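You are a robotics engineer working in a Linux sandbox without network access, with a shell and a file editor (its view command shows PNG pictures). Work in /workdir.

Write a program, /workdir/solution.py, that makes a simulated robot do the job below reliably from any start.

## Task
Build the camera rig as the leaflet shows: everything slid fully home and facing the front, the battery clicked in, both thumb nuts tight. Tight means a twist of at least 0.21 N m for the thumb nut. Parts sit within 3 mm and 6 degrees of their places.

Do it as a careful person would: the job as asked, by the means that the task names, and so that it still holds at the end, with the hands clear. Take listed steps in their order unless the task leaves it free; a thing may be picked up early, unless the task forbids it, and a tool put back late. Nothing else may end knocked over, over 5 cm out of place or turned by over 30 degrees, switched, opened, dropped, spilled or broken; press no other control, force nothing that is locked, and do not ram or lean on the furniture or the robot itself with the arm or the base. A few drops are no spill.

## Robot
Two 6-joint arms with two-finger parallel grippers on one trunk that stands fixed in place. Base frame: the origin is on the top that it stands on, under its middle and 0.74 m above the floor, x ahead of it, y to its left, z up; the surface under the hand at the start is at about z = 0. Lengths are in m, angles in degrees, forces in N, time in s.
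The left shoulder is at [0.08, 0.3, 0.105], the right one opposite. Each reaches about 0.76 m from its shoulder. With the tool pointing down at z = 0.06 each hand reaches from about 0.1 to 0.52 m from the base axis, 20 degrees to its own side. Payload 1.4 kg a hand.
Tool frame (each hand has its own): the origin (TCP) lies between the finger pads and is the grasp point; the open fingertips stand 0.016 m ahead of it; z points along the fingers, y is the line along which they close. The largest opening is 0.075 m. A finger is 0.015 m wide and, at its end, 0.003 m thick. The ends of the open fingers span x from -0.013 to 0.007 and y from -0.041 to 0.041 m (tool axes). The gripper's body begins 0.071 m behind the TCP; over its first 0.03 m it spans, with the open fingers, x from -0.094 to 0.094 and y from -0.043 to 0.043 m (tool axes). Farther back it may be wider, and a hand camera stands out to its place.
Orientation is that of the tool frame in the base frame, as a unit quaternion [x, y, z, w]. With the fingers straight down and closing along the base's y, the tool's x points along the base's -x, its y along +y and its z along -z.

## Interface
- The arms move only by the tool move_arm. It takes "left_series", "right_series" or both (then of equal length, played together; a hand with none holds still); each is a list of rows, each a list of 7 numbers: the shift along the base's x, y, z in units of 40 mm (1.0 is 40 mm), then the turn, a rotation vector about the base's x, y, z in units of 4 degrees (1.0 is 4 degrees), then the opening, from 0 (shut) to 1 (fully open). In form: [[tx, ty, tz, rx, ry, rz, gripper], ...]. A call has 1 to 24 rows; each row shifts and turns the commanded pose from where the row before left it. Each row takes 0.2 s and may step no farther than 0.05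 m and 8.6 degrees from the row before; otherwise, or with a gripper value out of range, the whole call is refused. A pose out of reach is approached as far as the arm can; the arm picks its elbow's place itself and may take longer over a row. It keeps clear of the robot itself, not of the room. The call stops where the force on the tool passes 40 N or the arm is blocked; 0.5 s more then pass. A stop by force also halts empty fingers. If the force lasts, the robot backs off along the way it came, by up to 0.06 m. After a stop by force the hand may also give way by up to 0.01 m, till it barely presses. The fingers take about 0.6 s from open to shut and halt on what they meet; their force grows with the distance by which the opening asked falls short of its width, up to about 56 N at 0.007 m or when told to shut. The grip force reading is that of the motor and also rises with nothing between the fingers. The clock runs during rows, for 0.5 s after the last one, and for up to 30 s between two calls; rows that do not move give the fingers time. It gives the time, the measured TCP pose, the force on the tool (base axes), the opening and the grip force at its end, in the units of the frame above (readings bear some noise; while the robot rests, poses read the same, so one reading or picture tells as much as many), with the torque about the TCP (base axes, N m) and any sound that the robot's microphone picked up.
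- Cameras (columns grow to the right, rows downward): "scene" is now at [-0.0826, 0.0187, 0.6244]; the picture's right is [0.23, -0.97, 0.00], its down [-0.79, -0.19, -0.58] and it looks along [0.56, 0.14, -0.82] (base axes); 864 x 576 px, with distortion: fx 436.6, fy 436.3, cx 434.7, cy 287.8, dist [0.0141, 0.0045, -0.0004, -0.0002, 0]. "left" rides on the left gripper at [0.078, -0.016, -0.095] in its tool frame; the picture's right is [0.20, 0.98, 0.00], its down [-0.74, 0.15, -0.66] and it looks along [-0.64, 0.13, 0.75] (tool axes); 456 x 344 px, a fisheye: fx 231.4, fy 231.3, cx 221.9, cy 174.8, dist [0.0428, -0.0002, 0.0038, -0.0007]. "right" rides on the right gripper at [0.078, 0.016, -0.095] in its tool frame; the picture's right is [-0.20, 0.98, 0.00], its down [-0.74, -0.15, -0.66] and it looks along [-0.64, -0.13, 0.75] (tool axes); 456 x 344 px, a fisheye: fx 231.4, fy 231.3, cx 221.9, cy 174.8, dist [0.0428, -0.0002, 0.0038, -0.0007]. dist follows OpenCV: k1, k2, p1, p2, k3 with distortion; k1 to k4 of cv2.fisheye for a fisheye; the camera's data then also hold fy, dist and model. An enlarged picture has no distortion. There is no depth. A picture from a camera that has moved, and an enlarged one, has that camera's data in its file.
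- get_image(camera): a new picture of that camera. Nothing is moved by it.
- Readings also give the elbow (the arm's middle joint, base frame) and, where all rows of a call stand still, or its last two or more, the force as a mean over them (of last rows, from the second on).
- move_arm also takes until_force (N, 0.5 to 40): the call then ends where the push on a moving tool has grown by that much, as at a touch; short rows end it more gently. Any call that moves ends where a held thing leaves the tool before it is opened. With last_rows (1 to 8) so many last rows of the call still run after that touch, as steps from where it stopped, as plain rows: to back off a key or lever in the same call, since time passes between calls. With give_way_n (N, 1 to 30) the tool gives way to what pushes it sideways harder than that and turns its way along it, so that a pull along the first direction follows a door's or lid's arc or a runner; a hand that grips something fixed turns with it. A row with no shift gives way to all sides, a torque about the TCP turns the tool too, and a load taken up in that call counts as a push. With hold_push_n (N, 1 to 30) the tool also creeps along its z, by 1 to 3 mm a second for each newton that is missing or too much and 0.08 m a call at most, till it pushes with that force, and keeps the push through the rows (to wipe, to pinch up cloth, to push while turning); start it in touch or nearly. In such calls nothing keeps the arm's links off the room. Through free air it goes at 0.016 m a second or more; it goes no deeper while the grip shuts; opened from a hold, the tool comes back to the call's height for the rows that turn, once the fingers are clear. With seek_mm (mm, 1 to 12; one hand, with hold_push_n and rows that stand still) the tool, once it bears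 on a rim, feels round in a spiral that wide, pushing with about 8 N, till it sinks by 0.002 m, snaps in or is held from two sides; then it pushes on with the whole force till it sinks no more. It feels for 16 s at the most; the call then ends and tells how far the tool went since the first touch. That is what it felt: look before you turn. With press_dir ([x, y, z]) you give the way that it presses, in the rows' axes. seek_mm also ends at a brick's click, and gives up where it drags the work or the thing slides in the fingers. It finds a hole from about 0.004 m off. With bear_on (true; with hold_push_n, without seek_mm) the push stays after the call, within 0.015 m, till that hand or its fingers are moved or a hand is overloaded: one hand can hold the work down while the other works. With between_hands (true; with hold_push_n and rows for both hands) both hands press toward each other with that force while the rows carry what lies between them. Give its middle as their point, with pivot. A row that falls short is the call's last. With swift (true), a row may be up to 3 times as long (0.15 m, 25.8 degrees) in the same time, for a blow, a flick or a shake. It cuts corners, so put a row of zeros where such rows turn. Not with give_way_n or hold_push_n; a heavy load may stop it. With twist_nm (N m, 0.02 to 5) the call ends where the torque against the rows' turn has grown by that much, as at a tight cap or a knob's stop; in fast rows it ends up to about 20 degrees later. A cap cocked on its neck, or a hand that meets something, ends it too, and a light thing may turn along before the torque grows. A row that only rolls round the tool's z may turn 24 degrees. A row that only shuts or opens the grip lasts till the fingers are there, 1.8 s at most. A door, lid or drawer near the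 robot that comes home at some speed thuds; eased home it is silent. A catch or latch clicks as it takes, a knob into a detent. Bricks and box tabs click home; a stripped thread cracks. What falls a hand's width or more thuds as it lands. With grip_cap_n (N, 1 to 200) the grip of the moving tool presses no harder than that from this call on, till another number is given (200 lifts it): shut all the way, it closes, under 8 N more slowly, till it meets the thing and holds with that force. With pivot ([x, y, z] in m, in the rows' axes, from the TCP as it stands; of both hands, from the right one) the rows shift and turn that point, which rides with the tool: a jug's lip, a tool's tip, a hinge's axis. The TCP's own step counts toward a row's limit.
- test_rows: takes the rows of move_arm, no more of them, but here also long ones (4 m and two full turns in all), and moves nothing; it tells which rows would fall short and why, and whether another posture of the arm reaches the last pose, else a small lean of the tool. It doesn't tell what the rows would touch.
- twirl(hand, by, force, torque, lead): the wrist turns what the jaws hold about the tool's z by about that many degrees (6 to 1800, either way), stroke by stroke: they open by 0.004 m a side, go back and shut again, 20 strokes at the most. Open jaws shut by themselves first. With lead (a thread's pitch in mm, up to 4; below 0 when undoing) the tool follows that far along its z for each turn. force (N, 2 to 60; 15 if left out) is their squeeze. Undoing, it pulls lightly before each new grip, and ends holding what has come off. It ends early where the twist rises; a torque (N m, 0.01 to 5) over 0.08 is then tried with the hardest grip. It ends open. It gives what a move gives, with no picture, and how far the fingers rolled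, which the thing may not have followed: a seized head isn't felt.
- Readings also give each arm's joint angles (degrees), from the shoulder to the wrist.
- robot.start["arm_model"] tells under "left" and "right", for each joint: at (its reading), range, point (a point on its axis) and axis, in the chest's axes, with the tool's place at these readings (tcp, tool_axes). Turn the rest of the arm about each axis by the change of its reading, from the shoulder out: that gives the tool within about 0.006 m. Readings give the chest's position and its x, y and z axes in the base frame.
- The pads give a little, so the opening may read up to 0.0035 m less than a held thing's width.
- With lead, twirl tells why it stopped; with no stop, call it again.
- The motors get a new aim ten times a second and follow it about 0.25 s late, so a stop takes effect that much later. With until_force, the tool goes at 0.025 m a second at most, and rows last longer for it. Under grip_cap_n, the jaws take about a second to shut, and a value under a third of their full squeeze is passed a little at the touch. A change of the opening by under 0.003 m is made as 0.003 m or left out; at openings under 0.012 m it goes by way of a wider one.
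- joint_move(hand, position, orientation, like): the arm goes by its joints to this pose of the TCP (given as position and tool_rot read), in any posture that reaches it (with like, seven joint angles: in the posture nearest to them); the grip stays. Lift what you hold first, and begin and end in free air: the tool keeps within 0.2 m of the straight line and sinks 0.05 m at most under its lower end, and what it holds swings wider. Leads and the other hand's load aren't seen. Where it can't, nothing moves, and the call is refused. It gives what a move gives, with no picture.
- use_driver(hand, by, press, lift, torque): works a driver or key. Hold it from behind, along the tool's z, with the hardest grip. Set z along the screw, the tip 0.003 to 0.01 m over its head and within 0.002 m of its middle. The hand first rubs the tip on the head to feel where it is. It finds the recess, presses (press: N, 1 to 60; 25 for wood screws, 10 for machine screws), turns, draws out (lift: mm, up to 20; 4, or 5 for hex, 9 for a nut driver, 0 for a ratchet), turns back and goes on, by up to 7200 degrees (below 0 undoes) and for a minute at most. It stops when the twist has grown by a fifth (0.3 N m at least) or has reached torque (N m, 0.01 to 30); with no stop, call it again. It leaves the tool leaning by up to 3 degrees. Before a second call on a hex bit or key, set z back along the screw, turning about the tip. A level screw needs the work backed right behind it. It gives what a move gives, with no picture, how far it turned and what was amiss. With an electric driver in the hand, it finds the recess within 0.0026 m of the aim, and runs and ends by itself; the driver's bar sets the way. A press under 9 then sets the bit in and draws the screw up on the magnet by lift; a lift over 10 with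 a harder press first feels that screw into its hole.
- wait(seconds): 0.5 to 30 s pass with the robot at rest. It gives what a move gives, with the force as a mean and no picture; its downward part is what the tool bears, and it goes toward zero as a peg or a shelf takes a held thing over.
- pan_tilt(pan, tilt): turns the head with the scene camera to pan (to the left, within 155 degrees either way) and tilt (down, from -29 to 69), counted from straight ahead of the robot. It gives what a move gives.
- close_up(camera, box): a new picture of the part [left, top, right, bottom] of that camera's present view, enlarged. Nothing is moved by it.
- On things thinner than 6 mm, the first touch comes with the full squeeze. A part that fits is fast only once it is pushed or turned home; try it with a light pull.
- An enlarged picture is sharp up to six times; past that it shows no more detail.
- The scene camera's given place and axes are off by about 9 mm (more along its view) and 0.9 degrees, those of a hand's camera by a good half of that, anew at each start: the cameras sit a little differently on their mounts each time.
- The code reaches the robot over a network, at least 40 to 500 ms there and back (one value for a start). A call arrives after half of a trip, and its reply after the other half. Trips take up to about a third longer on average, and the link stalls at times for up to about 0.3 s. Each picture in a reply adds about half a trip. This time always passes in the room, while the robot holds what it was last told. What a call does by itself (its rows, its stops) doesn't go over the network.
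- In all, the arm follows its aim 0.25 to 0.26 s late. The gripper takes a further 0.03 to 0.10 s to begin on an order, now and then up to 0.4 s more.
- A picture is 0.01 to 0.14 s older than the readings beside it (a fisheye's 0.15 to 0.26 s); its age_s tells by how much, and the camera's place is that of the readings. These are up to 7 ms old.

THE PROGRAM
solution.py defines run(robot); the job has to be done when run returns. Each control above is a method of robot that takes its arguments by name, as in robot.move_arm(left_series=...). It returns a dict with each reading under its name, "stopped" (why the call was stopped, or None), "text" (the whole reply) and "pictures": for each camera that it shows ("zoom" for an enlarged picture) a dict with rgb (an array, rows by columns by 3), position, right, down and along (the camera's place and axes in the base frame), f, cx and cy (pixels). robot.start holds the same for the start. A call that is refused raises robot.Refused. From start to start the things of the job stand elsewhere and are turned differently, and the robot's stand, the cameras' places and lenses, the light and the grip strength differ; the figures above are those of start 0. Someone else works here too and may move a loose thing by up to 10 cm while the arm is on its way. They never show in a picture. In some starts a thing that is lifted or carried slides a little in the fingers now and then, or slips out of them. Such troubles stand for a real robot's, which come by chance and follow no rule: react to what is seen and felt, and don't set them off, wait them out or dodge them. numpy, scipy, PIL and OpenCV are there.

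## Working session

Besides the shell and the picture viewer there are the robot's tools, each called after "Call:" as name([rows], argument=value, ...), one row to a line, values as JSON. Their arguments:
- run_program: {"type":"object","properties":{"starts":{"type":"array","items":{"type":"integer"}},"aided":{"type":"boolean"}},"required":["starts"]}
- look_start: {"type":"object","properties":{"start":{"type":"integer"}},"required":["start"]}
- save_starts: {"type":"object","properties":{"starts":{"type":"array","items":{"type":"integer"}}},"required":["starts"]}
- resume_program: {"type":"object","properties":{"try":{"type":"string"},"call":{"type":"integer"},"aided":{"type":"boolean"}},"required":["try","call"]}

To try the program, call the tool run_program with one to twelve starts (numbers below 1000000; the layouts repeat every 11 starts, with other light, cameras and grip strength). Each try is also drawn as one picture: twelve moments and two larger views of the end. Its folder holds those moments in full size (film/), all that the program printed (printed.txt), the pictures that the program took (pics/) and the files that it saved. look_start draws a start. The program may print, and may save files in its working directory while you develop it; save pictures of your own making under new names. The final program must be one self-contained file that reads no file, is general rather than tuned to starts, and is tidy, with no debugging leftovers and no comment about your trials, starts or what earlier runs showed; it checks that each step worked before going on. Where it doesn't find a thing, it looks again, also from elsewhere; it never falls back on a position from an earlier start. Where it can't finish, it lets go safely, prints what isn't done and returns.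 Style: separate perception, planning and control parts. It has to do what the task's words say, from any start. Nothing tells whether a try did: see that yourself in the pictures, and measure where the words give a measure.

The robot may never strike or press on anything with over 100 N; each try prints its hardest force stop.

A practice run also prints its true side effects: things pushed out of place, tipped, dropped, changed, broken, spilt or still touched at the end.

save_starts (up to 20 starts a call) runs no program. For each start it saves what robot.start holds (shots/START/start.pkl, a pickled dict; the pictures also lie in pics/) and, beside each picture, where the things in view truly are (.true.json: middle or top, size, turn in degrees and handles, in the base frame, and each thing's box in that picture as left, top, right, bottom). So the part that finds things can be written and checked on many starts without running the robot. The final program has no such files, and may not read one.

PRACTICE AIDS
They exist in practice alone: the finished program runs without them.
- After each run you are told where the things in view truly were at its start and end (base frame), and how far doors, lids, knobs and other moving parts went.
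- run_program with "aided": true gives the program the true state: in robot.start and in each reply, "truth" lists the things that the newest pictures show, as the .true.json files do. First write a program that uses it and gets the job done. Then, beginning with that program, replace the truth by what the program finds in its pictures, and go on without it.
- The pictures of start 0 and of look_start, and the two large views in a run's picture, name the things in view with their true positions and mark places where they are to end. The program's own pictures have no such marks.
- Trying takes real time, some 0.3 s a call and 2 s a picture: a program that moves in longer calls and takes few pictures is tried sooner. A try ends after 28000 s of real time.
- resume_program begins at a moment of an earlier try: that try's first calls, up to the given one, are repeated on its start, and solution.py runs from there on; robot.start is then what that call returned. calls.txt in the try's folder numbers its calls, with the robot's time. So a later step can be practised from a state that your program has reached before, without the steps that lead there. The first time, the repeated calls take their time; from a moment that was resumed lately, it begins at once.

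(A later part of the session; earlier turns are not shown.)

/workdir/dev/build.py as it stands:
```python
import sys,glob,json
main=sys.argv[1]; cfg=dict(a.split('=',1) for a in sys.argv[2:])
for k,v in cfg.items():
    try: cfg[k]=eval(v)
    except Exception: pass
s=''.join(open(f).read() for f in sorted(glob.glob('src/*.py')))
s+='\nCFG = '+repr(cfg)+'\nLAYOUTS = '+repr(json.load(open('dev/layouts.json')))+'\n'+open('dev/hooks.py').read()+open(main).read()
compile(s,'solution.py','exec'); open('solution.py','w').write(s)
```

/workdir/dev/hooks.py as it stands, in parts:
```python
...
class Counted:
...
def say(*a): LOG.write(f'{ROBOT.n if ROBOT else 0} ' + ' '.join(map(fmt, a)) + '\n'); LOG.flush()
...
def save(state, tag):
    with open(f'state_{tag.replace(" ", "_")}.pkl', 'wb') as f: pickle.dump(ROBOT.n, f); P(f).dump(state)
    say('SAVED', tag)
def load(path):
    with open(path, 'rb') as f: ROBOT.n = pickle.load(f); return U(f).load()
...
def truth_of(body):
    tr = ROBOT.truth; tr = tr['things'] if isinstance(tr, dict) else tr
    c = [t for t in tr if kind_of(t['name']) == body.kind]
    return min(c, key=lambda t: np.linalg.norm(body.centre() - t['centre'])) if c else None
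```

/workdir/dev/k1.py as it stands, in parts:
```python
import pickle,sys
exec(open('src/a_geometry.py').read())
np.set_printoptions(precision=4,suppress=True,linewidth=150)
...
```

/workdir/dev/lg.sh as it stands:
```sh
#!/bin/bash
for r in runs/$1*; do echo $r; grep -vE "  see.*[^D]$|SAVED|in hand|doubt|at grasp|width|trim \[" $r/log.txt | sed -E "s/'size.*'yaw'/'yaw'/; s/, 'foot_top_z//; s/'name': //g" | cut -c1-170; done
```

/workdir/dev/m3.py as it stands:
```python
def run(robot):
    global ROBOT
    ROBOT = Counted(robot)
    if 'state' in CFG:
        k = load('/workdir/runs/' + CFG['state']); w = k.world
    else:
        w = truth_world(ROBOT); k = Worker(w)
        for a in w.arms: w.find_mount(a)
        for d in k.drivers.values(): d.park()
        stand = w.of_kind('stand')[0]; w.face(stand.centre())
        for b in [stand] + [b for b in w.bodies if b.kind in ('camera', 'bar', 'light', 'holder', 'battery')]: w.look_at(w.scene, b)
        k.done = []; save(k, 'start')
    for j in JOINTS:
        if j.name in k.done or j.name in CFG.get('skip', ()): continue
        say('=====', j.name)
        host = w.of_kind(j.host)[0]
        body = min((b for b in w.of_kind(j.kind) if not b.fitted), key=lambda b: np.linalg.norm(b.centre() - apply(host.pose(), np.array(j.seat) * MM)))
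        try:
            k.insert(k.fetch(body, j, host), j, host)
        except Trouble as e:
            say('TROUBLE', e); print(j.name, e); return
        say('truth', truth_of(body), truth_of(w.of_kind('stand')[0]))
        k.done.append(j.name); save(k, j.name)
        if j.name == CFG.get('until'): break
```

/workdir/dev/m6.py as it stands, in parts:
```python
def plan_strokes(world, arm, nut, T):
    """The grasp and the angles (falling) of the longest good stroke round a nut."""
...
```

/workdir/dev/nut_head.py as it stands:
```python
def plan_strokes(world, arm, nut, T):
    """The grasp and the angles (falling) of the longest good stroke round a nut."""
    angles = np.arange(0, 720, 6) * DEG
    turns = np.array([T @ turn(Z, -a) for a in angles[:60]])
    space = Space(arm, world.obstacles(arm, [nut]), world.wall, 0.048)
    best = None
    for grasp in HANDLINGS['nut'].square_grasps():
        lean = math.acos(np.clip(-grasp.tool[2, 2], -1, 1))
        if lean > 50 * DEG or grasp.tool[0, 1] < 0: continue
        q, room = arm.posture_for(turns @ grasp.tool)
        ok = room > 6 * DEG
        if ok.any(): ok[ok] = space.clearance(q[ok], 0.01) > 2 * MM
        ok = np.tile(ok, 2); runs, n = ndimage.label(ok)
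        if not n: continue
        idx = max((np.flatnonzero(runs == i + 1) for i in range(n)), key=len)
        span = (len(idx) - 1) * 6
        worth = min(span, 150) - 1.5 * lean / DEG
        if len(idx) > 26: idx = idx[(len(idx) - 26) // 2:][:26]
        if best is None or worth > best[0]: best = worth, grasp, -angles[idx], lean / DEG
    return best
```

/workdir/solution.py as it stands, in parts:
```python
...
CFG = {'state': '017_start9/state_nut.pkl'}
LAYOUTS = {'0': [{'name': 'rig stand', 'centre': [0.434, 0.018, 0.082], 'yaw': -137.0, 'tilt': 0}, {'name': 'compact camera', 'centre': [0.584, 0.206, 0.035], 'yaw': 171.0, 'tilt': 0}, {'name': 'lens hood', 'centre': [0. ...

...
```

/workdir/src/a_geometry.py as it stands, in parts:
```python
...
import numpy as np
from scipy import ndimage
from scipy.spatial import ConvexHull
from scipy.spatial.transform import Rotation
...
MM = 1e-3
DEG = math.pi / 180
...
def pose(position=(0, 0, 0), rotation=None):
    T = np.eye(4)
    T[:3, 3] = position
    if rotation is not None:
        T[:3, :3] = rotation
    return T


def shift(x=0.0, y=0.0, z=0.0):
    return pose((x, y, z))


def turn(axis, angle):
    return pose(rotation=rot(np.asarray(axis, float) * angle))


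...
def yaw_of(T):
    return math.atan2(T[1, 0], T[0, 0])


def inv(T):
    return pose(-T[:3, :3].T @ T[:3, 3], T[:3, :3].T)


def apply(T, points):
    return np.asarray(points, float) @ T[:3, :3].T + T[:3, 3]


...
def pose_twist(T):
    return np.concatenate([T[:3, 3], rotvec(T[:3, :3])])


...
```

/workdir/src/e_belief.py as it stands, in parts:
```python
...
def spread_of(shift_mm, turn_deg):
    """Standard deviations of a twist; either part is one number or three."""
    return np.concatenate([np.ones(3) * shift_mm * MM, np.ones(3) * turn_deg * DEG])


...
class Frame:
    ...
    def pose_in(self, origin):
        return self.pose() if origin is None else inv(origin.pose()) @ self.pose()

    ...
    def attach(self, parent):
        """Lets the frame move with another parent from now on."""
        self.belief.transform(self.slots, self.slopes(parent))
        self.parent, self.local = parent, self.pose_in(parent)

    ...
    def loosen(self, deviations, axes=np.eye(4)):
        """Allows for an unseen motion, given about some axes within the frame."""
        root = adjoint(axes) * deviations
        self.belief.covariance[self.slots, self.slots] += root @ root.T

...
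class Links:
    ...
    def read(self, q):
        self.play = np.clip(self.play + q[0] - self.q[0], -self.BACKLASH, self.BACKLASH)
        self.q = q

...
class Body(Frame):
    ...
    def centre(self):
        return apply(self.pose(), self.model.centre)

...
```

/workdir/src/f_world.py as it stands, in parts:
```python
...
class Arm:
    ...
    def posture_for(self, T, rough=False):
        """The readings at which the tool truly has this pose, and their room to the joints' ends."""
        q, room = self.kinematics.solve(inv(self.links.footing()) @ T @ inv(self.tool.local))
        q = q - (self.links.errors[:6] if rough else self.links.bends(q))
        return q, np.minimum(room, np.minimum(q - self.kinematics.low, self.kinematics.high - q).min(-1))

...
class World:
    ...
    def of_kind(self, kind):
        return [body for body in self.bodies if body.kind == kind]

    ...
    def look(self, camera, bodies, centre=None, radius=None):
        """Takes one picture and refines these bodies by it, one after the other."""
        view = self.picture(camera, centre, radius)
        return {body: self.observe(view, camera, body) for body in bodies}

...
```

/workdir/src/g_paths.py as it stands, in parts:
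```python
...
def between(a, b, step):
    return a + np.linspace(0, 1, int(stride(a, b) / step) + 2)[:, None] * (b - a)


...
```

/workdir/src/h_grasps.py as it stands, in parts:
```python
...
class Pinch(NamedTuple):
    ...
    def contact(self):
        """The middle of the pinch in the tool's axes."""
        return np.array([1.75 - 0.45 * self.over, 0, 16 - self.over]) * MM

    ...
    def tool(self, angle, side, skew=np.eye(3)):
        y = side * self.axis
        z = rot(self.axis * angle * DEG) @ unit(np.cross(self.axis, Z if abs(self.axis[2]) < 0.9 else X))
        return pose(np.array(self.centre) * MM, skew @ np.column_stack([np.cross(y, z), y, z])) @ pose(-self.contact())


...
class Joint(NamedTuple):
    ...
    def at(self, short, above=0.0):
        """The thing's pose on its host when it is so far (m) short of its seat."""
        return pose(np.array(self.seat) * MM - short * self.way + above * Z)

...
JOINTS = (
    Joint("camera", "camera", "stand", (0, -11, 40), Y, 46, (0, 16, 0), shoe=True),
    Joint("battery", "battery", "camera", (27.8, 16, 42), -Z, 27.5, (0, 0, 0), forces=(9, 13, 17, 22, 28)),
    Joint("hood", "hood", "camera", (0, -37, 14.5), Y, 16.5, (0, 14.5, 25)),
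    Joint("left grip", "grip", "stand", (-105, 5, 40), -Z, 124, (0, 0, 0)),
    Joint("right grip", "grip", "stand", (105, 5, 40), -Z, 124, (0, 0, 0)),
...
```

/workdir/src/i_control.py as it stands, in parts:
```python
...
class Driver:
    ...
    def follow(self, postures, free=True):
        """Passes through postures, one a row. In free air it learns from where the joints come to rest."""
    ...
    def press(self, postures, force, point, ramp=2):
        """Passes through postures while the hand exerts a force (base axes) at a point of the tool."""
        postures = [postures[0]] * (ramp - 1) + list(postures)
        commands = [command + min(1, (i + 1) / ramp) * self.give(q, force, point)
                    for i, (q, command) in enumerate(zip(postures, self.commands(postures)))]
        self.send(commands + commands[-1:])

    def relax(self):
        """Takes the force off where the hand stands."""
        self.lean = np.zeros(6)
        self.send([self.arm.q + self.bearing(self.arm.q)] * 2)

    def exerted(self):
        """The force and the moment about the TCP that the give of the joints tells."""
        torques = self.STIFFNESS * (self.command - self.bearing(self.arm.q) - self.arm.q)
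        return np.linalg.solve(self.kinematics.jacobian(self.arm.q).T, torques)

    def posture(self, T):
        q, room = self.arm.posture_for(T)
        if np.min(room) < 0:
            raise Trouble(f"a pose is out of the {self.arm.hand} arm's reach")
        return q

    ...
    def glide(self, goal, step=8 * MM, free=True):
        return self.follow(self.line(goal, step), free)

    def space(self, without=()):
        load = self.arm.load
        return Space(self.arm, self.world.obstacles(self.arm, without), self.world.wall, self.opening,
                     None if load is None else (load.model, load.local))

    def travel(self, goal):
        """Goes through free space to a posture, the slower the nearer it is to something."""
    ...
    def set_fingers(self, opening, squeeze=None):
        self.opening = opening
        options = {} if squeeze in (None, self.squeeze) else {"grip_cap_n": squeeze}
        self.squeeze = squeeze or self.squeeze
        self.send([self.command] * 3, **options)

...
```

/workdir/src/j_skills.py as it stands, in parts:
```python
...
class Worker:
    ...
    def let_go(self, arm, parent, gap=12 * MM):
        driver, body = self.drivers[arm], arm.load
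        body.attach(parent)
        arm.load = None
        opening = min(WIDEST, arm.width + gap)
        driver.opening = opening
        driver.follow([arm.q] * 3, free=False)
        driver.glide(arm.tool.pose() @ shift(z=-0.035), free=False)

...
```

```bash
cd /workdir; python3 - <<'E'
head=open('dev/nut_head.py').read()
open('dev/m6.py','w').write(head+'''
def run(robot):
    global ROBOT
    ROBOT = Counted(robot)
    k = load('/workdir/runs/' + CFG['state']); w = k.world
    j = JOINTS[CFG.get('j', 6)]; host = w.of_kind('stand')[0]
    body, sym, arm = k.nut, k.sym, k.arm; d = k.drivers[arm]
    err = lambda: pose_twist(inv(j.at(0)) @ body.pose_in(host) @ inv(sym))
    def rel(tag):
        say(tag, err(), d.reply[arm.hand + '_contact_force'], d.reply[arm.hand + '_ft_torque'])
    bar = w.of_kind('bar')[0]; point = lambda: apply(body.local, np.zeros(3))
    d.press([arm.q], -3 * Z, point()); rel('pressed')
    d.relax(); rel('relaxed')
    w.look(arm.camera, [bar, body], body.centre(), 0.03); rel('seen'); say(truth_of(body))
    height = err()[2]
    axis = lambda h: host.pose() @ j.at(h)
    here = axis(height) @ sym @ inv(body.local)
    tools = np.array([axis(height) @ turn(Z, -a * DEG) @ inv(axis(height)) @ here for a in range(0, 90, 5)])
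    q, room = arm.posture_for(tools); n = int(np.argmax(np.r_[room < 4 * DEG, True])); say('first stroke', n * 5)
    d.press(q[:n], -2 * Z, point()); rel('turned'); say('lag', (q[n - 1] - arm.q) / DEG * spread_of(1, 1))
    d.relax(); rel('relaxed')
    w.look(arm.camera, [bar, body], body.centre(), 0.03); rel('seen'); say(truth_of(body))
    body.attach(host); arm.load = None
    d.opening = 0.048; d.follow([arm.q] * 3, free=False)
    body.loosen(spread_of(1.5, 3)); w.look(arm.camera, [bar, body], body.centre(), 0.03); rel('free'); say(truth_of(body))
    _, grasp, angles, lean = plan_strokes(w, arm, body, axis(height))
    say('lean', lean, 'span', (angles[0] - angles[-1]) / DEG)
    d.glide(shift(z=0.02) @ arm.tool.pose(), free=False)
    way = lambda h: d.posture(np.array([axis(h) @ turn(Z, a) @ grasp.tool for a in angles]))
    d.travel(way(height + 0.02)[0])
    for n in range(CFG['strokes']):
        q = way(height)
        d.follow(between(arm.q, q[0], 5 * MM)[1:] if n == 0 else q[::-1][1:])
        body.loosen(spread_of(np.array([.2, .2, 1]), .5))
        w.look(arm.camera, [bar, body], body.centre(), 0.03); height = err()[2]
        say('start', n, 'height', height / MM, truth_of(body), pose_twist(inv(axis(height) @ turn(Z, angles[0]) @ grasp.tool) @ arm.tool.pose()))
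        q = way(height)
        d.set_fingers(0.0, CFG['squeeze'])
        d.press(q[1:], -1 * Z, grasp.pinch.contact())
        say('   end width', arm.width, 'lag', (q[-1] - arm.q) / DEG * spread_of(1, 1), d.reply[arm.hand + '_contact_force'], d.reply[arm.hand + '_ft_torque'])
        d.relax()
        d.opening = 0.048; d.follow([arm.q] * 3, free=False)
    k.height, k.grasp, k.angles = height, grasp, angles
    save(k, 'nut')
''')
E
python3 dev/build.py dev/m6.py state=018_start9/state_nut.pkl strokes=12 squeeze=12
```

```text
(no output)
```

Call:
resume_program(try="018_start9", call=267, aided=true)

```text
start 9: the program crashed; ended at 422 s after 8 calls; force stops 0; side effects: none; picture: runs/019_start9/film.png
truly, at the start (base frame, m): rig stand middle [0.397, 0.092, 0.082], turned -133.0 degrees; compact camera middle [0.572, 0.258, 0.035], turned -150.0 degrees; lens hood middle [0.717, 0.306, 0.025], turned -55.0 degrees; wooden grip middle [0.711, 0.232, 0.048], turned 6.0 degrees; wooden grip middle [0.217, -0.159, 0.048], turned 76.0 degrees; top bar middle [0.298, 0.388, 0.009], turned -136.0 degrees; camera light middle [0.116, -0.125, 0.03], turned -169.0 degrees; colour filter middle [0.216, -0.034, 0.034], turned -131.0 degrees; shotgun microphone middle [0.021, -0.186, 0.024], turned 134.0 degrees; foam windshield middle [0.208, 0.216, 0.015], turned -60.0 degrees; camera battery middle [0.351, 0.227, 0.022], turned -129.0 degrees; thumb nut middle [0.389, 0.302, 0.008], turned -10.0 degrees; thumb nut middle [0.246, 0.135, 0.008], turned -4.0 degrees; filter holder middle [0.216, -0.034, 0.011], turned -131.0 degrees; rig leaflet middle [0.575, -0.08, 0.273], turned -135.0 degrees
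truly, at the end (base frame, m): rig stand middle [0.397, 0.092, 0.082], turned -133.0 degrees; compact camera middle [0.389, 0.101, 0.075], turned -134.0 degrees; lens hood middle [0.362, 0.126, 0.079], turned -134.0 degrees; wooden grip middle [0.472, 0.165, 0.088], turned 107.0 degrees; wooden grip middle [0.329, 0.012, 0.088], turned 137.0 degrees; top bar middle [0.394, 0.097, 0.144], turned -133.0 degrees; camera light middle [0.116, -0.125, 0.03], turned -169.0 degrees; colour filter middle [0.216, -0.034, 0.034], turned -131.0 degrees; shotgun microphone middle [0.021, -0.186, 0.024], turned 134.0 degrees; foam windshield middle [0.208, 0.216, 0.015], turned -60.0 degrees; camera battery middle [0.382, 0.069, 0.113], turned -134.0 degrees; thumb nut middle [0.473, 0.165, 0.162], turned -48.0 degrees; thumb nut middle [0.246, 0.135, 0.008], turned -4.0 degrees; rig leaflet middle [0.575, -0.08, 0.273], turned -135.0 degrees; filter holder middle [0.216, -0.034, 0.011], turned -131.0 degrees
Traceback (most recent call last):
  File "solution.py", line 2138, in run
    d.glide(shift(z=0.02) @ arm.tool.pose(), free=False)
    ~~~~~~~^^^^^^^^^^^^^^^^^^^^^^^^^^^^^^^^^^^^^^^^^^^^^
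  File "solution.py", line 1801, in glide
    return self.follow(self.line(goal, step), free)
                       ~~~~~~~~~^^^^^^^^^^^^
  File "solution.py", line 1798, in line
    return self.posture(np.array([blend(start, goal, (i + 1) / count) for i in range(count)]))
           ~~~~~~~~~~~~^^^^^^^^^^^^^^^^^^^^^^^^^^^^^^^^^^^^^^^^^^^^^^^^^^^^^^^^^^^^^^^^^^^^^^^
  File "solution.py", line 1790, in posture
    raise Trouble(f"a pose is out of the {self.arm.hand} arm's reach")
<run_path>.Trouble: a pose is out of the left arm's reach
```

```bash
cd /workdir; grep -vE "  see.*[^D]$|  trim" runs/019_start9/log.txt | sed -E "s/'size.*'yaw'/'yaw'/; s/'name': 'thumb nut', 'centre'//g"| cut -c1-200
```

```text
268 pressed [0.6 -1.3 13.1 -0.2 -0.2 0.2] [2.5, -1.4, 2.6] [0.05, 0.03, -0.05]
269 relaxed [0.8 -0.8 13.3 -0.1 -0.2 0.1] [-0.2, 0.1, -1.0] [-0.04, 0.0, 0.02]
270 seen [0.6 -0.9 13.4 -0.1 -0.2 0.1] [-0.2, 0.1, -1.0] [-0.04, 0.0, 0.02]
270 {: [0.473, 0.165, 0.167], 'yaw': 2.0, 'tilt': 2, 'foot_top_z': [0.159, 0.175]}
270 first stroke 55
271 turned [-0.5 -0.7 8.8 -0.6 -0.7 -50.0] [-4.0, 0.7, -2.2] [0.01, -0.06, 0.05]
271 lag [-0.2 -0.6 0.0 -0.3 -0.1 -0.0]
272 relaxed [-0.4 -0.3 9.8 -0.4 -0.6 -49.8] [2.4, -1.0, 0.2] [0.0, -0.01, -0.03]
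273 seen [0.0 -0.3 9.9 -0.4 -0.5 -49.9] [2.4, -1.0, 0.2] [0.0, -0.01, -0.03]
273 {: [0.473, 0.165, 0.164], 'yaw': -48.0, 'tilt': 1, 'foot_top_z': [0.156, 0.172]}
275 free [0.0 -1.0 8.6 1.4 0.2 -49.9] [-3.2, 0.3, -2.9] [0.0, -0.02, 0.01]
275 {: [0.473, 0.165, 0.162], 'yaw': -48.0, 'tilt': 0, 'foot_top_z': [0.154, 0.169]}
275 lean 35 span 114
```

```bash
cd /workdir; sed -i 's/d.glide(shift(z=0.02) @ arm.tool.pose(), free=False)/d.glide(arm.tool.pose() @ shift(z=-0.02), free=False)/; s/d.travel(way(height + 0.02)\[0\])/d.travel(d.posture(axis(height) @ turn(Z, angles[0]) @ grasp.tool @ shift(z=-0.02)))/' dev/m6.py
python3 dev/build.py dev/m6.py state=018_start9/state_nut.pkl strokes=16 squeeze=12
```

```text
(no output)
```

Call:
resume_program(try="018_start9", call=267, aided=true)

```text
start 9: the program crashed; ended at 422 s after 8 calls; force stops 0; side effects: none; picture: runs/020_start9/film.png
truly, at the start (base frame, m): rig stand middle [0.397, 0.092, 0.082], turned -133.0 degrees; compact camera middle [0.572, 0.258, 0.035], turned -150.0 degrees; lens hood middle [0.717, 0.306, 0.025], turned -55.0 degrees; wooden grip middle [0.711, 0.232, 0.048], turned 6.0 degrees; wooden grip middle [0.217, -0.159, 0.048], turned 76.0 degrees; top bar middle [0.298, 0.388, 0.009], turned -136.0 degrees; camera light middle [0.116, -0.125, 0.03], turned -169.0 degrees; colour filter middle [0.216, -0.034, 0.034], turned -131.0 degrees; shotgun microphone middle [0.021, -0.186, 0.024], turned 134.0 degrees; foam windshield middle [0.208, 0.216, 0.015], turned -60.0 degrees; camera battery middle [0.351, 0.227, 0.022], turned -129.0 degrees; thumb nut middle [0.389, 0.302, 0.008], turned -10.0 degrees; thumb nut middle [0.246, 0.135, 0.008], turned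 -4.0 degrees; filter holder middle [0.216, -0.034, 0.011], turned -131.0 degrees; rig leaflet middle [0.575, -0.08, 0.273], turned -135.0 degrees
truly, at the end (base frame, m): rig stand middle [0.397, 0.092, 0.082], turned -133.0 degrees; compact camera middle [0.389, 0.101, 0.075], turned -134.0 degrees; lens hood middle [0.362, 0.126, 0.079], turned -134.0 degrees; wooden grip middle [0.472, 0.165, 0.088], turned 107.0 degrees; wooden grip middle [0.329, 0.012, 0.088], turned 137.0 degrees; top bar middle [0.394, 0.096, 0.144], turned -133.0 degrees; camera light middle [0.116, -0.125, 0.03], turned -169.0 degrees; colour filter middle [0.216, -0.034, 0.034], turned -131.0 degrees; shotgun microphone middle [0.021, -0.186, 0.024], turned 134.0 degrees; foam windshield middle [0.208, 0.216, 0.015], turned -60.0 degrees; camera battery middle [0.382, 0.069, 0.113], turned -134.0 degrees; thumb nut middle [0.473, 0.165, 0.162], turned -48.0 degrees; thumb nut middle [0.246, 0.135, 0.008], turned -4.0 degrees; rig leaflet middle [0.575, -0.08, 0.273], turned -135.0 degrees; filter holder middle [0.216, -0.034, 0.011], turned -131.0 degrees
Traceback (most recent call last):
  File "solution.py", line 2138, in run
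    d.glide(arm.tool.pose() @ shift(z=-0.02), free=False)
    ~~~~~~~^^^^^^^^^^^^^^^^^^^^^^^^^^^^^^^^^^^^^^^^^^^^^^
  File "solution.py", line 1801, in glide
    return self.follow(self.line(goal, step), free)
                       ~~~~~~~~~^^^^^^^^^^^^
  File "solution.py", line 1798, in line
    return self.posture(np.array([blend(start, goal, (i + 1) / count) for i in range(count)]))
           ~~~~~~~~~~~~^^^^^^^^^^^^^^^^^^^^^^^^^^^^^^^^^^^^^^^^^^^^^^^^^^^^^^^^^^^^^^^^^^^^^^^
  File "solution.py", line 1790, in posture
    raise Trouble(f"a pose is out of the {self.arm.hand} arm's reach")
<run_path>.Trouble: a pose is out of the left arm's reach
```

```bash
cd /workdir; grep -vE "  see.*[^D]$|  trim" runs/020_start9/log.txt | sed -E "s/'size.*'yaw'/'yaw'/; s/'name': 'thumb nut', 'centre'//g; s/'foot_top_z'//"| cut -c1-200
```

```text
268 pressed [0.9 -1.1 13.0 -0.1 -0.2 0.2] [3.2, -1.3, 2.2] [0.05, 0.0, 0.03]
269 relaxed [0.6 -0.6 13.2 -0.0 -0.2 0.2] [-0.3, 0.6, -1.3] [0.02, -0.02, -0.01]
270 seen [0.4 -0.6 13.4 -0.0 -0.2 0.2] [-0.3, 0.6, -1.3] [0.02, -0.02, -0.01]
270 {: [0.473, 0.165, 0.167], 'yaw': 2.0, 'tilt': 2, : [0.159, 0.175]}
270 first stroke 55
271 turned [-0.6 -1.0 7.7 -1.1 -0.5 -49.7] [-3.8, 0.3, -4.5] [0.03, -0.11, 0.01]
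271 lag [0.0 -0.6 -0.2 -0.1 -0.6 0.2]
272 relaxed [-0.5 -0.9 7.8 -1.0 -0.4 -49.7] [1.1, -0.7, 0.4] [0.06, 0.0, 0.04]
273 seen [0.1 -0.9 8.0 -0.9 -0.4 -49.8] [1.1, -0.7, 0.4] [0.06, 0.0, 0.04]
273 {: [0.473, 0.165, 0.162], 'yaw': -48.0, 'tilt': 0, : [0.154, 0.169]}
275 free [0.1 -1.0 8.4 1.5 0.0 -49.8] [-3.8, 0.8, -1.6] [-0.01, -0.02, 0.01]
275 {: [0.473, 0.165, 0.162], 'yaw': -48.0, 'tilt': 0, : [0.154, 0.169]}
275 lean 35 span 114
```

```bash
cd /workdir; python3 - <<'E'
s=open('src/a_geometry.py').read()
s=s.replace("from scipy import ndimage\n","from scipy import ndimage, optimize\n")
s+='''
    def nearest(self, T, q):
        """Joint angles near q, within their ranges, that reach a pose's place and come closest to its turn."""
        def miss(angles):
            return pose_twist(inv(T) @ self.tool(angles)) * [1, 1, 1, 0.04, 0.04, 0.04]

        low, high = self.low + 2 * DEG, self.high - 2 * DEG
        return optimize.least_squares(miss, np.clip(q, low, high), bounds=(low, high), xtol=1e-4).x
'''
open('src/a_geometry.py','w').write(s)
s=open('src/i_control.py').read()
s=s.replace('''    def space(self, without=()):''','''    def withdraw(self, offset):
        """Shifts the hand (base axes); where a joint is at its end, the hand leans instead."""
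        postures, start = [self.arm.q], self.kinematics.tool(self.arm.q)
        for share in np.linspace(0, 1, int(np.linalg.norm(offset) / (6 * MM)) + 2)[1:]:
            postures.append(self.kinematics.nearest(pose(share * offset) @ start, postures[-1]))
        self.follow(postures[1:], free=False)

    def space(self, without=()):''')
open('src/i_control.py','w').write(s)
s=open('src/j_skills.py').read()
s=s.replace("driver.glide(arm.tool.pose() @ shift(z=-0.035), free=False)","driver.withdraw(-0.035 * arm.tool.pose()[:3, 2])")
open('src/j_skills.py','w').write(s)
E
sed -i 's/d.glide(arm.tool.pose() @ shift(z=-0.02), free=False)/d.withdraw(-0.02 * arm.tool.pose()[:3, 2])/' dev/m6.py
python3 dev/build.py dev/m6.py state=018_start9/state_nut.pkl strokes=16 squeeze=12
```

```text
(no output)
```

Call:
resume_program(try="018_start9", call=267, aided=true)

```text
start 9: the program ran to its end; ended at 680 s after 107 calls; force stops 0; side effects: none; picture: runs/021_start9/film.png
truly, at the start (base frame, m): rig stand middle [0.397, 0.092, 0.082], turned -133.0 degrees; compact camera middle [0.572, 0.258, 0.035], turned -150.0 degrees; lens hood middle [0.717, 0.306, 0.025], turned -55.0 degrees; wooden grip middle [0.711, 0.232, 0.048], turned 6.0 degrees; wooden grip middle [0.217, -0.159, 0.048], turned 76.0 degrees; top bar middle [0.298, 0.388, 0.009], turned -136.0 degrees; camera light middle [0.116, -0.125, 0.03], turned -169.0 degrees; colour filter middle [0.216, -0.034, 0.034], turned -131.0 degrees; shotgun microphone middle [0.021, -0.186, 0.024], turned 134.0 degrees; foam windshield middle [0.208, 0.216, 0.015], turned -60.0 degrees; camera battery middle [0.351, 0.227, 0.022], turned -129.0 degrees; thumb nut middle [0.389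, 0.302, 0.008], turned -10.0 degrees; thumb nut middle [0.246, 0.135, 0.008], turned -4.0 degrees; filter holder middle [0.216, -0.034, 0.011], turned -131.0 degrees; rig leaflet middle [0.575, -0.08, 0.273], turned -135.0 degrees
truly, at the end (base frame, m): rig stand middle [0.397, 0.092, 0.082], turned -133.0 degrees; compact camera middle [0.389, 0.101, 0.075], turned -134.0 degrees; lens hood middle [0.362, 0.126, 0.079], turned -134.0 degrees; wooden grip middle [0.472, 0.165, 0.088], turned 107.0 degrees; wooden grip middle [0.329, 0.012, 0.088], turned 137.0 degrees; top bar middle [0.394, 0.097, 0.144], turned -133.0 degrees; camera light middle [0.116, -0.125, 0.03], turned -169.0 degrees; colour filter middle [0.216, -0.034, 0.034], turned -131.0 degrees; shotgun microphone middle [0.021, -0.186, 0.024], turned 134.0 degrees; foam windshield middle [0.208, 0.216, 0.015], turned -60.0 degrees; camera battery middle [0.382, 0.069, 0.113], turned -134.0 degrees; thumb nut middle [0.473, 0.165, 0.156], turned -65.0 degrees; thumb nut middle [0.246, 0.135, 0.008], turned -4.0 degrees; rig leaflet middle [0.575, -0.08, 0.273], turned -135.0 degrees; filter holder middle [0.216, -0.034, 0.011], turned -131.0 degrees
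```

```bash
cd /workdir; grep -vE "  see.*[^D]$|  trim" runs/021_start9/log.txt | sed -E "s/'size.*'yaw'/'yaw'/; s/'name': 'thumb nut', 'centre'//g; s/'foot_top_z'//"| cut -c1-200 | tail -n +12
```

```text
275 {: [0.473, 0.165, 0.162], 'yaw': -48.0, 'tilt': 0, : [0.154, 0.169]}
275 lean 35 span 114
280 start 0 height 8.354 {: [0.473, 0.165, 0.162], 'yaw': -48.0, 'tilt': 0, : [0.154, 0.169]} [-3.3 1.2 -3.6 -0.2 0.1 0.0]
282    end width 0.0271 lag [-0.0 0.8 -0.6 0.9 -0.4 0.6] [-5.0, -1.0, 0.3] [-0.01, -0.01, 0.05]
286 start 1 height 7.89 {: [0.473, 0.165, 0.162], 'yaw': -160.0, 'tilt': 0, : [0.154, 0.169]} [-1.6 -0.3 -3.3 0.9 -0.0 -0.3]
288    end width 0.0266 lag [-0.1 -0.1 0.8 -0.5 -0.5 0.2] [1.7, 0.1, 1.2] [0.01, -0.03, 0.04]
292 start 2 height 7.612 {: [0.473, 0.165, 0.161], 'yaw': 91.0, 'tilt': 0, : [0.154, 0.169]} [-1.8 1.7 -1.8 -0.1 -0.1 -0.2]
294    end width 0.0268 lag [-0.0 0.5 -0.4 0.8 -0.1 0.6] [-4.5, -0.2, -0.1] [0.05, 0.03, 0.05]
298 start 3 height 7.105 {: [0.473, 0.165, 0.161], 'yaw': -24.0, 'tilt': 0, : [0.153, 0.168]} [-1.4 0.4 -0.6 -0.0 -0.3 -0.3]
300    end width 0.0271 lag [-0.0 0.5 -0.7 0.9 -0.1 0.3] [-5.3, -1.1, -0.3] [0.04, 0.06, 0.04]
304 start 4 height 6.84 {: [0.473, 0.165, 0.16], 'yaw': -138.0, 'tilt': 0, : [0.153, 0.168]} [-0.0 0.5 -1.4 0.3 0.5 -0.0]
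306    end width 0.0271 lag [-0.1 0.1 -0.2 0.2 -0.4 0.1] [-5.2, -0.8, 0.1] [0.04, 0.02, 0.09]
310 start 5 height 6.321 {: [0.473, 0.165, 0.16], 'yaw': 108.0, 'tilt': 0, : [0.153, 0.168]} [-1.6 1.3 -0.4 0.0 -0.3 -0.3]
312    end width 0.027 lag [0.1 -0.1 0.3 0.1 -0.4 0.4] [-4.3, -0.6, -0.2] [-0.04, 0.01, 0.08]
316 start 6 height 5.923 {: [0.473, 0.165, 0.16], 'yaw': -5.0, 'tilt': 0, : [0.152, 0.167]} [-0.5 1.8 -0.2 -0.4 0.1 0.0]
318    end width 0.0267 lag [0.1 -0.1 -0.2 0.4 -0.3 0.2] [-4.1, -0.8, 0.8] [0.01, -0.05, 0.06]
322 start 7 height 5.52 {: [0.473, 0.165, 0.159], 'yaw': -118.0, 'tilt': 0, : [0.152, 0.167]} [-1.5 1.1 0.0 -0.1 0.2 0.1]
324    end width 0.0268 lag [-0.1 -0.1 0.2 -0.0 0.0 0.1] [-1.0, -0.1, -0.1] [0.02, -0.13, 0.04]
328 start 8 height 5.038 {: [0.473, 0.165, 0.159], 'yaw': 126.0, 'tilt': 0, : [0.151, 0.166]} [-0.8 0.8 -0.3 -0.1 -0.2 -0.3]
330    end width 0.0271 lag [-0.0 -0.2 0.2 -0.2 -0.3 0.1] [-3.4, -0.9, 0.5] [0.06, 0.02, 0.02]
334 start 9 height 4.621 {: [0.473, 0.165, 0.158], 'yaw': 12.0, 'tilt': 0, : [0.151, 0.166]} [-0.1 1.7 -0.5 -0.2 0.0 -0.1]
336    end width 0.0271 lag [-0.1 -0.1 0.1 0.0 -0.0 -0.0] [-4.0, -0.5, 0.6] [0.02, -0.05, 0.07]
340 start 10 height 4.232 {: [0.473, 0.165, 0.158], 'yaw': -102.0, 'tilt': 0, : [0.151, 0.166]} [-1.2 0.1 -0.5 -0.2 -0.1 0.0]
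342    end width 0.0268 lag [-0.1 -0.0 -0.0 0.2 0.1 0.1] [-4.8, -1.9, -0.2] [0.05, 0.01, 0.08]
346 start 11 height 3.925 {: [0.473, 0.165, 0.158], 'yaw': 146.0, 'tilt': 0, : [0.15, 0.165]} [-0.9 -0.3 -0.8 0.1 0.3 -0.1]
348    end width 0.0267 lag [-0.1 -0.4 0.5 -0.3 0.1 -0.2] [-4.6, -0.4, 0.4] [0.06, -0.07, 0.07]
352 start 12 height 3.506 {: [0.473, 0.165, 0.157], 'yaw': 32.0, 'tilt': 0, : [0.15, 0.165]} [-0.8 -0.2 -0.7 0.0 0.0 -0.0]
354    end width 0.0268 lag [-0.0 -0.2 0.3 -0.0 0.1 0.0] [-4.9, -0.5, -0.5] [0.03, -0.02, 0.09]
358 start 13 height 3.141 {: [0.473, 0.165, 0.157], 'yaw': -84.0, 'tilt': 0, : [0.149, 0.164]} [-1.5 -0.1 0.2 0.1 -0.1 -0.3]
360    end width 0.0271 lag [-0.0 -0.3 0.4 -0.1 0.0 0.0] [-5.3, -0.8, -0.3] [0.02, -0.12, 0.06]
364 start 14 height 2.676 {: [0.473, 0.165, 0.156], 'yaw': 161.0, 'tilt': 0, : [0.149, 0.164]} [-0.9 1.2 0.2 0.0 0.0 0.0]
366    end width 0.0271 lag [-0.0 -0.3 0.3 -0.1 -0.3 0.4] [-5.3, -0.6, -0.5] [0.05, -0.03, 0.03]
370 start 15 height 2.342 {: [0.473, 0.165, 0.156], 'yaw': 47.0, 'tilt': 0, : [0.149, 0.164]} [0.2 1.4 -0.9 -0.5 0.3 0.0]
372    end width 0.027 lag [0.0 -0.1 0.1 -0.0 -0.5 0.3] [-7.7, 0.5, -0.1] [0.07, -0.17, 0.09]
374 SAVED nut
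```

```bash
cd /workdir; python3 - <<'E'
head=open('dev/nut_head.py').read()
open('dev/m7.py','w').write(head+'''
def run(robot):
    global ROBOT
    ROBOT = Counted(robot)
    k = load('/workdir/runs/' + CFG['state']); w = k.world
    j = JOINTS[CFG.get('j', 6)]; host = w.of_kind('stand')[0]
    body, sym, arm = k.nut, k.sym, k.arm; d = k.drivers[arm]
    err = lambda: pose_twist(inv(j.at(0)) @ body.pose_in(host) @ inv(sym))
    bar = w.of_kind('bar')[0]
    height, grasp, angles = k.height, k.grasp, k.angles
    axis = lambda h: host.pose() @ j.at(h)
    way = lambda h, an=angles: d.posture(np.array([axis(h) @ turn(Z, a) @ grasp.tool for a in an]))
    def torque():
        x = d.exerted(); lever = arm.tool.pose()[:3, 3] - axis(height)[:3, 3]
        f, m = np.array(d.reply[arm.hand + '_contact_force']), np.array(d.reply[arm.hand + '_ft_torque'])
        return f'give {(x[3:] + np.cross(lever, x[:3]))[2]:.2f} read {(m + np.cross(lever, f))[2]:.2f}'
    def look(n):
        body.loosen(spread_of(np.array([.2, .2, 1]), .5))
        w.look(arm.camera, [bar, body], body.centre(), 0.03)
        say('start', n, 'height', err()[2] / MM, truth_of(body), truth_of(host)['yaw'])
        return err()[2]
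    for n in range(CFG['strokes']):
        d.follow(way(height)[::-1][1:]); height = look(n)
        q = way(height)
        d.set_fingers(0.0, CFG['squeeze'])
        d.press(q[1:], -1 * Z, grasp.pinch.contact())
        lag = q[-1] - arm.q
        say('   end width', arm.width, 'lag', lag / DEG * spread_of(1, 1), torque())
        d.relax()
        d.opening = 0.048; d.follow([arm.q] * 3, free=False)
        if abs(lag[5]) > 2 * DEG: break
    mid = angles[len(angles) // 3]
    d.follow(way(height, angles[len(angles) // 3:])[::-1]); height = look('final')
    k.height, k.mid = height, mid
    save(k, 'nut')
    d.set_fingers(0.0, 56)
    az = lambda: yaw_of(inv(axis(height) @ turn(Z, mid)) @ arm.tool.pose() @ inv(grasp.tool)) / DEG
    for a in range(2, 40, 2):
        d.press(way(height, [mid - a * DEG]), 0 * Z, grasp.pinch.contact())
        say('aim', a, 'got', az(), torque(), d.reply[arm.hand + '_grasp_force'])
        if a + az() > CFG['lag']: break
    d.relax(); say('relaxed', az(), torque())
    d.opening = 0.048; d.follow([arm.q] * 3, free=False); look('end')
    d.withdraw(-0.035 * arm.tool.pose()[:3, 2]); body.fitted = True
    save(k, 'tight')
''')
E
python3 dev/build.py dev/m7.py state=021_start9/state_nut.pkl strokes=6 squeeze=12 lag=6
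```

```text
(no output)
```

Call:
resume_program(try="021_start9", call=374, aided=true)

```text
start 9: the program ran to its end; ended at 811 s after 62 calls; force stops 0; side effects: none; picture: runs/022_start9/film.png
truly, at the start (base frame, m): rig stand middle [0.397, 0.092, 0.082], turned -133.0 degrees; compact camera middle [0.572, 0.258, 0.035], turned -150.0 degrees; lens hood middle [0.717, 0.306, 0.025], turned -55.0 degrees; wooden grip middle [0.711, 0.232, 0.048], turned 6.0 degrees; wooden grip middle [0.217, -0.159, 0.048], turned 76.0 degrees; top bar middle [0.298, 0.388, 0.009], turned -136.0 degrees; camera light middle [0.116, -0.125, 0.03], turned -169.0 degrees; colour filter middle [0.216, -0.034, 0.034], turned -131.0 degrees; shotgun microphone middle [0.021, -0.186, 0.024], turned 134.0 degrees; foam windshield middle [0.208, 0.216, 0.015], turned -60.0 degrees; camera battery middle [0.351, 0.227, 0.022], turned -129.0 degrees; thumb nut middle [0.389, 0.302, 0.008], turned -10.0 degrees; thumb nut middle [0.246, 0.135, 0.008], turned -4.0 degrees; filter holder middle [0.216, -0.034, 0.011], turned -131.0 degrees; rig leaflet middle [0.575, -0.08, 0.273], turned -135.0 degrees
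truly, at the end (base frame, m): rig stand middle [0.397, 0.092, 0.082], turned -133.0 degrees; compact camera middle [0.389, 0.101, 0.075], turned -134.0 degrees; lens hood middle [0.362, 0.126, 0.079], turned -134.0 degrees; wooden grip middle [0.473, 0.165, 0.087], turned 107.0 degrees; wooden grip middle [0.329, 0.012, 0.088], turned 136.0 degrees; top bar middle [0.394, 0.097, 0.144], turned -133.0 degrees; camera light middle [0.116, -0.125, 0.03], turned -169.0 degrees; colour filter middle [0.216, -0.034, 0.034], turned -131.0 degrees; shotgun microphone middle [0.021, -0.186, 0.024], turned 134.0 degrees; foam windshield middle [0.208, 0.216, 0.015], turned -60.0 degrees; camera battery middle [0.382, 0.069, 0.113], turned -134.0 degrees; thumb nut middle [0.473, 0.165, 0.154], turned -78.0 degrees; thumb nut middle [0.246, 0.135, 0.008], turned -4.0 degrees; rig leaflet middle [0.575, -0.08, 0.273], turned -135.0 degrees; filter holder middle [0.216, -0.034, 0.011], turned -131.0 degrees
```

```bash
cd /workdir; grep -vE "  see.*[^D]$|  trim" runs/022_start9/log.txt | sed -E "s/'size.*'yaw'/'yaw'/; s/'name': 'thumb nut', 'centre'//g; s/'foot_top_z'//"| cut -c1-200
```

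```text
376 start 0 height 2.029 {: [0.473, 0.165, 0.156], 'yaw': -65.0, 'tilt': 0, : [0.148, 0.163]} -133
378    end width 0.0266 lag [0.0 -0.2 0.1 0.2 0.1 -0.0] give -1.09 read 0.06
382 start 1 height 1.433 {: [0.473, 0.165, 0.155], 'yaw': -179.0, 'tilt': 0, : [0.148, 0.163]} -133
384    end width 0.0267 lag [0.0 -0.4 0.5 -0.3 -0.1 0.1] give -0.68 read 0.10
388 start 2 height 1.016 {: [0.473, 0.165, 0.155], 'yaw': 65.0, 'tilt': 0, : [0.147, 0.162]} -133
390    end width 0.0271 lag [-0.0 -0.4 0.2 0.2 0.1 0.5] give -0.93 read 0.10
394 start 3 height 0.7125 {: [0.473, 0.165, 0.154], 'yaw': -49.0, 'tilt': 0, : [0.147, 0.162]} -133
396    end width 0.0268 lag [-0.2 0.1 -0.3 0.3 -0.1 0.6] give -1.87 read 0.09
400 start 4 height 0.667 {: [0.473, 0.165, 0.154], 'yaw': -60.0, 'tilt': 0, : [0.147, 0.162]} -133
402    end width 0.0271 lag [-0.0 0.1 0.1 -0.1 -0.9 0.9] give -1.41 read 0.07
406 start 5 height 0.6684 {: [0.473, 0.165, 0.154], 'yaw': -62.0, 'tilt': 0, : [0.147, 0.162]} -133
408    end width 0.027 lag [-0.3 -0.3 0.6 -0.7 -0.0 -0.1] give -0.73 read 0.05
412 start final height 0.3441 {: [0.473, 0.165, 0.154], 'yaw': -63.0, 'tilt': 0, : [0.147, 0.162]} -133
412 SAVED nut
414 aim 2 got -1.073 give -0.69 read 0.21 53
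415 aim 4 got -2.561 give -0.63 read 0.26 53.1
416 aim 6 got -4.737 give -0.51 read 0.31 53
417 aim 8 got -6.292 give -0.66 read 0.31 53.1
418 aim 10 got -8.251 give -0.60 read 0.34 53
419 aim 12 got -10.06 give -0.67 read 0.40 52.8
420 aim 14 got -11.91 give -0.57 read 0.39 52.8
421 aim 16 got -13.57 give -0.56 read 0.51 52.5
422 aim 18 got -15.57 give -0.55 read 0.44 52.8
423 aim 20 got -17.97 give -0.38 read 0.40 52.9
424 aim 22 got -20.24 give -0.32 read 0.41 53.3
425 aim 24 got -22.24 give -0.34 read 0.40 53.2
426 aim 26 got -24.55 give -0.32 read 0.37 52.9
427 aim 28 got -26.76 give -0.31 read 0.25 53.2
428 aim 30 got -28.88 give -0.37 read 0.33 52.6
429 aim 32 got -31.52 give -0.30 read 0.16 52.8
430 aim 34 got -33.41 give -0.33 read 0.20 52.5
431 aim 36 got -35.05 give -0.51 read 0.34 52.8
432 aim 38 got -36.69 give -0.60 read 0.35 53
433 relaxed -36.68 give -0.00 read 0.09
435 start end height 0.5156 {: [0.473, 0.165, 0.154], 'yaw': -78.0, 'tilt': 0, : [0.147, 0.162]} -133
436 SAVED tight
```

```bash
cd /workdir; python3 dev/build.py dev/m3.py state=022_start9/state_tight.pkl "skip=('left nut','right nut')"
```

```text
(no output)
```

Call:
resume_program(try="022_start9", call=436, aided=true)

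```text
start 9: the program ran to its end; ended at 883 s after 44 calls; force stops 0; side effects: vr mic is still touched; picture: runs/023_start9/film.png
truly, at the start (base frame, m): rig stand middle [0.397, 0.092, 0.082], turned -133.0 degrees; compact camera middle [0.572, 0.258, 0.035], turned -150.0 degrees; lens hood middle [0.717, 0.306, 0.025], turned -55.0 degrees; wooden grip middle [0.711, 0.232, 0.048], turned 6.0 degrees; wooden grip middle [0.217, -0.159, 0.048], turned 76.0 degrees; top bar middle [0.298, 0.388, 0.009], turned -136.0 degrees; camera light middle [0.116, -0.125, 0.03], turned -169.0 degrees; colour filter middle [0.216, -0.034, 0.034], turned -131.0 degrees; shotgun microphone middle [0.021, -0.186, 0.024], turned 134.0 degrees; foam windshield middle [0.208, 0.216, 0.015], turned -60.0 degrees; camera battery middle [0.351, 0.227, 0.022], turned -129.0 degrees; thumb nut middle [0.389, 0.302, 0.008], turned -10.0 degrees; thumb nut middle [0.246, 0.135, 0.008], turned -4.0 degrees; filter holder middle [0.216, -0.034, 0.011], turned -131.0 degrees; rig leaflet middle [0.575, -0.08, 0.273], turned -135.0 degrees
truly, at the end (base frame, m): rig stand middle [0.397, 0.092, 0.082], turned -133.0 degrees; compact camera middle [0.389, 0.101, 0.075], turned -134.0 degrees; lens hood middle [0.362, 0.126, 0.079], turned -134.0 degrees; wooden grip middle [0.473, 0.165, 0.087], turned 107.0 degrees; wooden grip middle [0.329, 0.012, 0.088], turned 136.0 degrees; top bar middle [0.394, 0.097, 0.144], turned -133.0 degrees; camera light middle [0.432, 0.123, 0.177], turned -132.0 degrees; colour filter middle [0.216, -0.034, 0.034], turned -131.0 degrees; shotgun microphone middle [0.366, 0.089, 0.199], turned -133.0 degrees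; foam windshield middle [0.208, 0.216, 0.015], turned -60.0 degrees; camera battery middle [0.382, 0.069, 0.113], turned -134.0 degrees; thumb nut middle [0.473, 0.165, 0.154], turned -78.0 degrees; thumb nut middle [0.246, 0.135, 0.008], turned -4.0 degrees; filter holder middle [0.216, -0.034, 0.011], turned -131.0 degrees; rig leaflet middle [0.575, -0.08, 0.273], turned -135.0 degrees
microphone the left arm has met something
```

```bash
cd /workdir; dev/lg.sh 023
```

```text
runs/023_start9
436 ===== light
436 leg light [('l', (0, 0, 30), False, 30, 0.2), ('l', (0, 0, 30), False, 30, 1.1)]
455 hover [0.7 -25.0 1.0 -0.5 0.1 0.1] F [-1.1  3.2  1. ]
456 down [0.7 -25.3 -0.1 -0.1 -0.0 -0.0] F [-0.3  3.4  1.1]
457 pressed [0.6 -25.6 -0.2 0.1 -0.1 -0.0] F [-0.9  2.4  1.5]
458 slid [0.8 -0.8 0.2 -0.3 -0.6 0.2] F [ 1.2 -6.9 -2.2]
459 push 2 [0.8 -0.3 0.7 -0.5 -0.5 0.3] F [ 1.  -5.9 -1.5]
460 relaxed [0.9 -1.3 0.4 -0.6 -0.5 0.4] F [ 0.2 -0.4 -1.8]
461 push 4 [0.8 0.8 0.9 -0.1 -0.5 0.3] F [-0.6 -5.3  2.1]
462 relaxed [0.8 -1.3 0.2 -0.5 -0.5 0.4] F [-1.2  0.8  0.7]
463 push 6 [2.1 2.3 1.2 0.4 -0.8 -0.1] F [ 0.  -7.4  3.2]
464 relaxed [2.3 -0.9 0.3 -0.2 -0.9 0.1] F [-0.7  3.2  0.5]
468 free [0.5 -1.5 0.4 -0.6 -0.6 0.2] F [ 0.5  1.  -1.6]
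468 truth {'camera light', 'centre': [0.432, 0.123, 0.177], 'yaw': -133.0, 'tilt': 0': [0.0, 0.164]}
468 ===== microphone
468 leg microphone [('l', (0, -15, 34), False, 50, 0.9), ('l', (0, -15, 34), False, 50, 0.9)]
472    text: left hand out of reach, approached as far as the arm can: row 4 (row 4: the arm would meet the robot's body; short by 0.005 m and 0.0 degrees)
474    text: left hand out of reach, approached as far as the arm can: row 2 (row 2: the arm would meet the robot's body; short by 0.006 m and 0.0 degrees)
475    text: left hand out of reach, approached as far as the arm can: row 3 (row 3: the arm would meet the robot's body; short by 0.004 m and 0.0 degrees)
480 TROUBLE the left arm has met something
```

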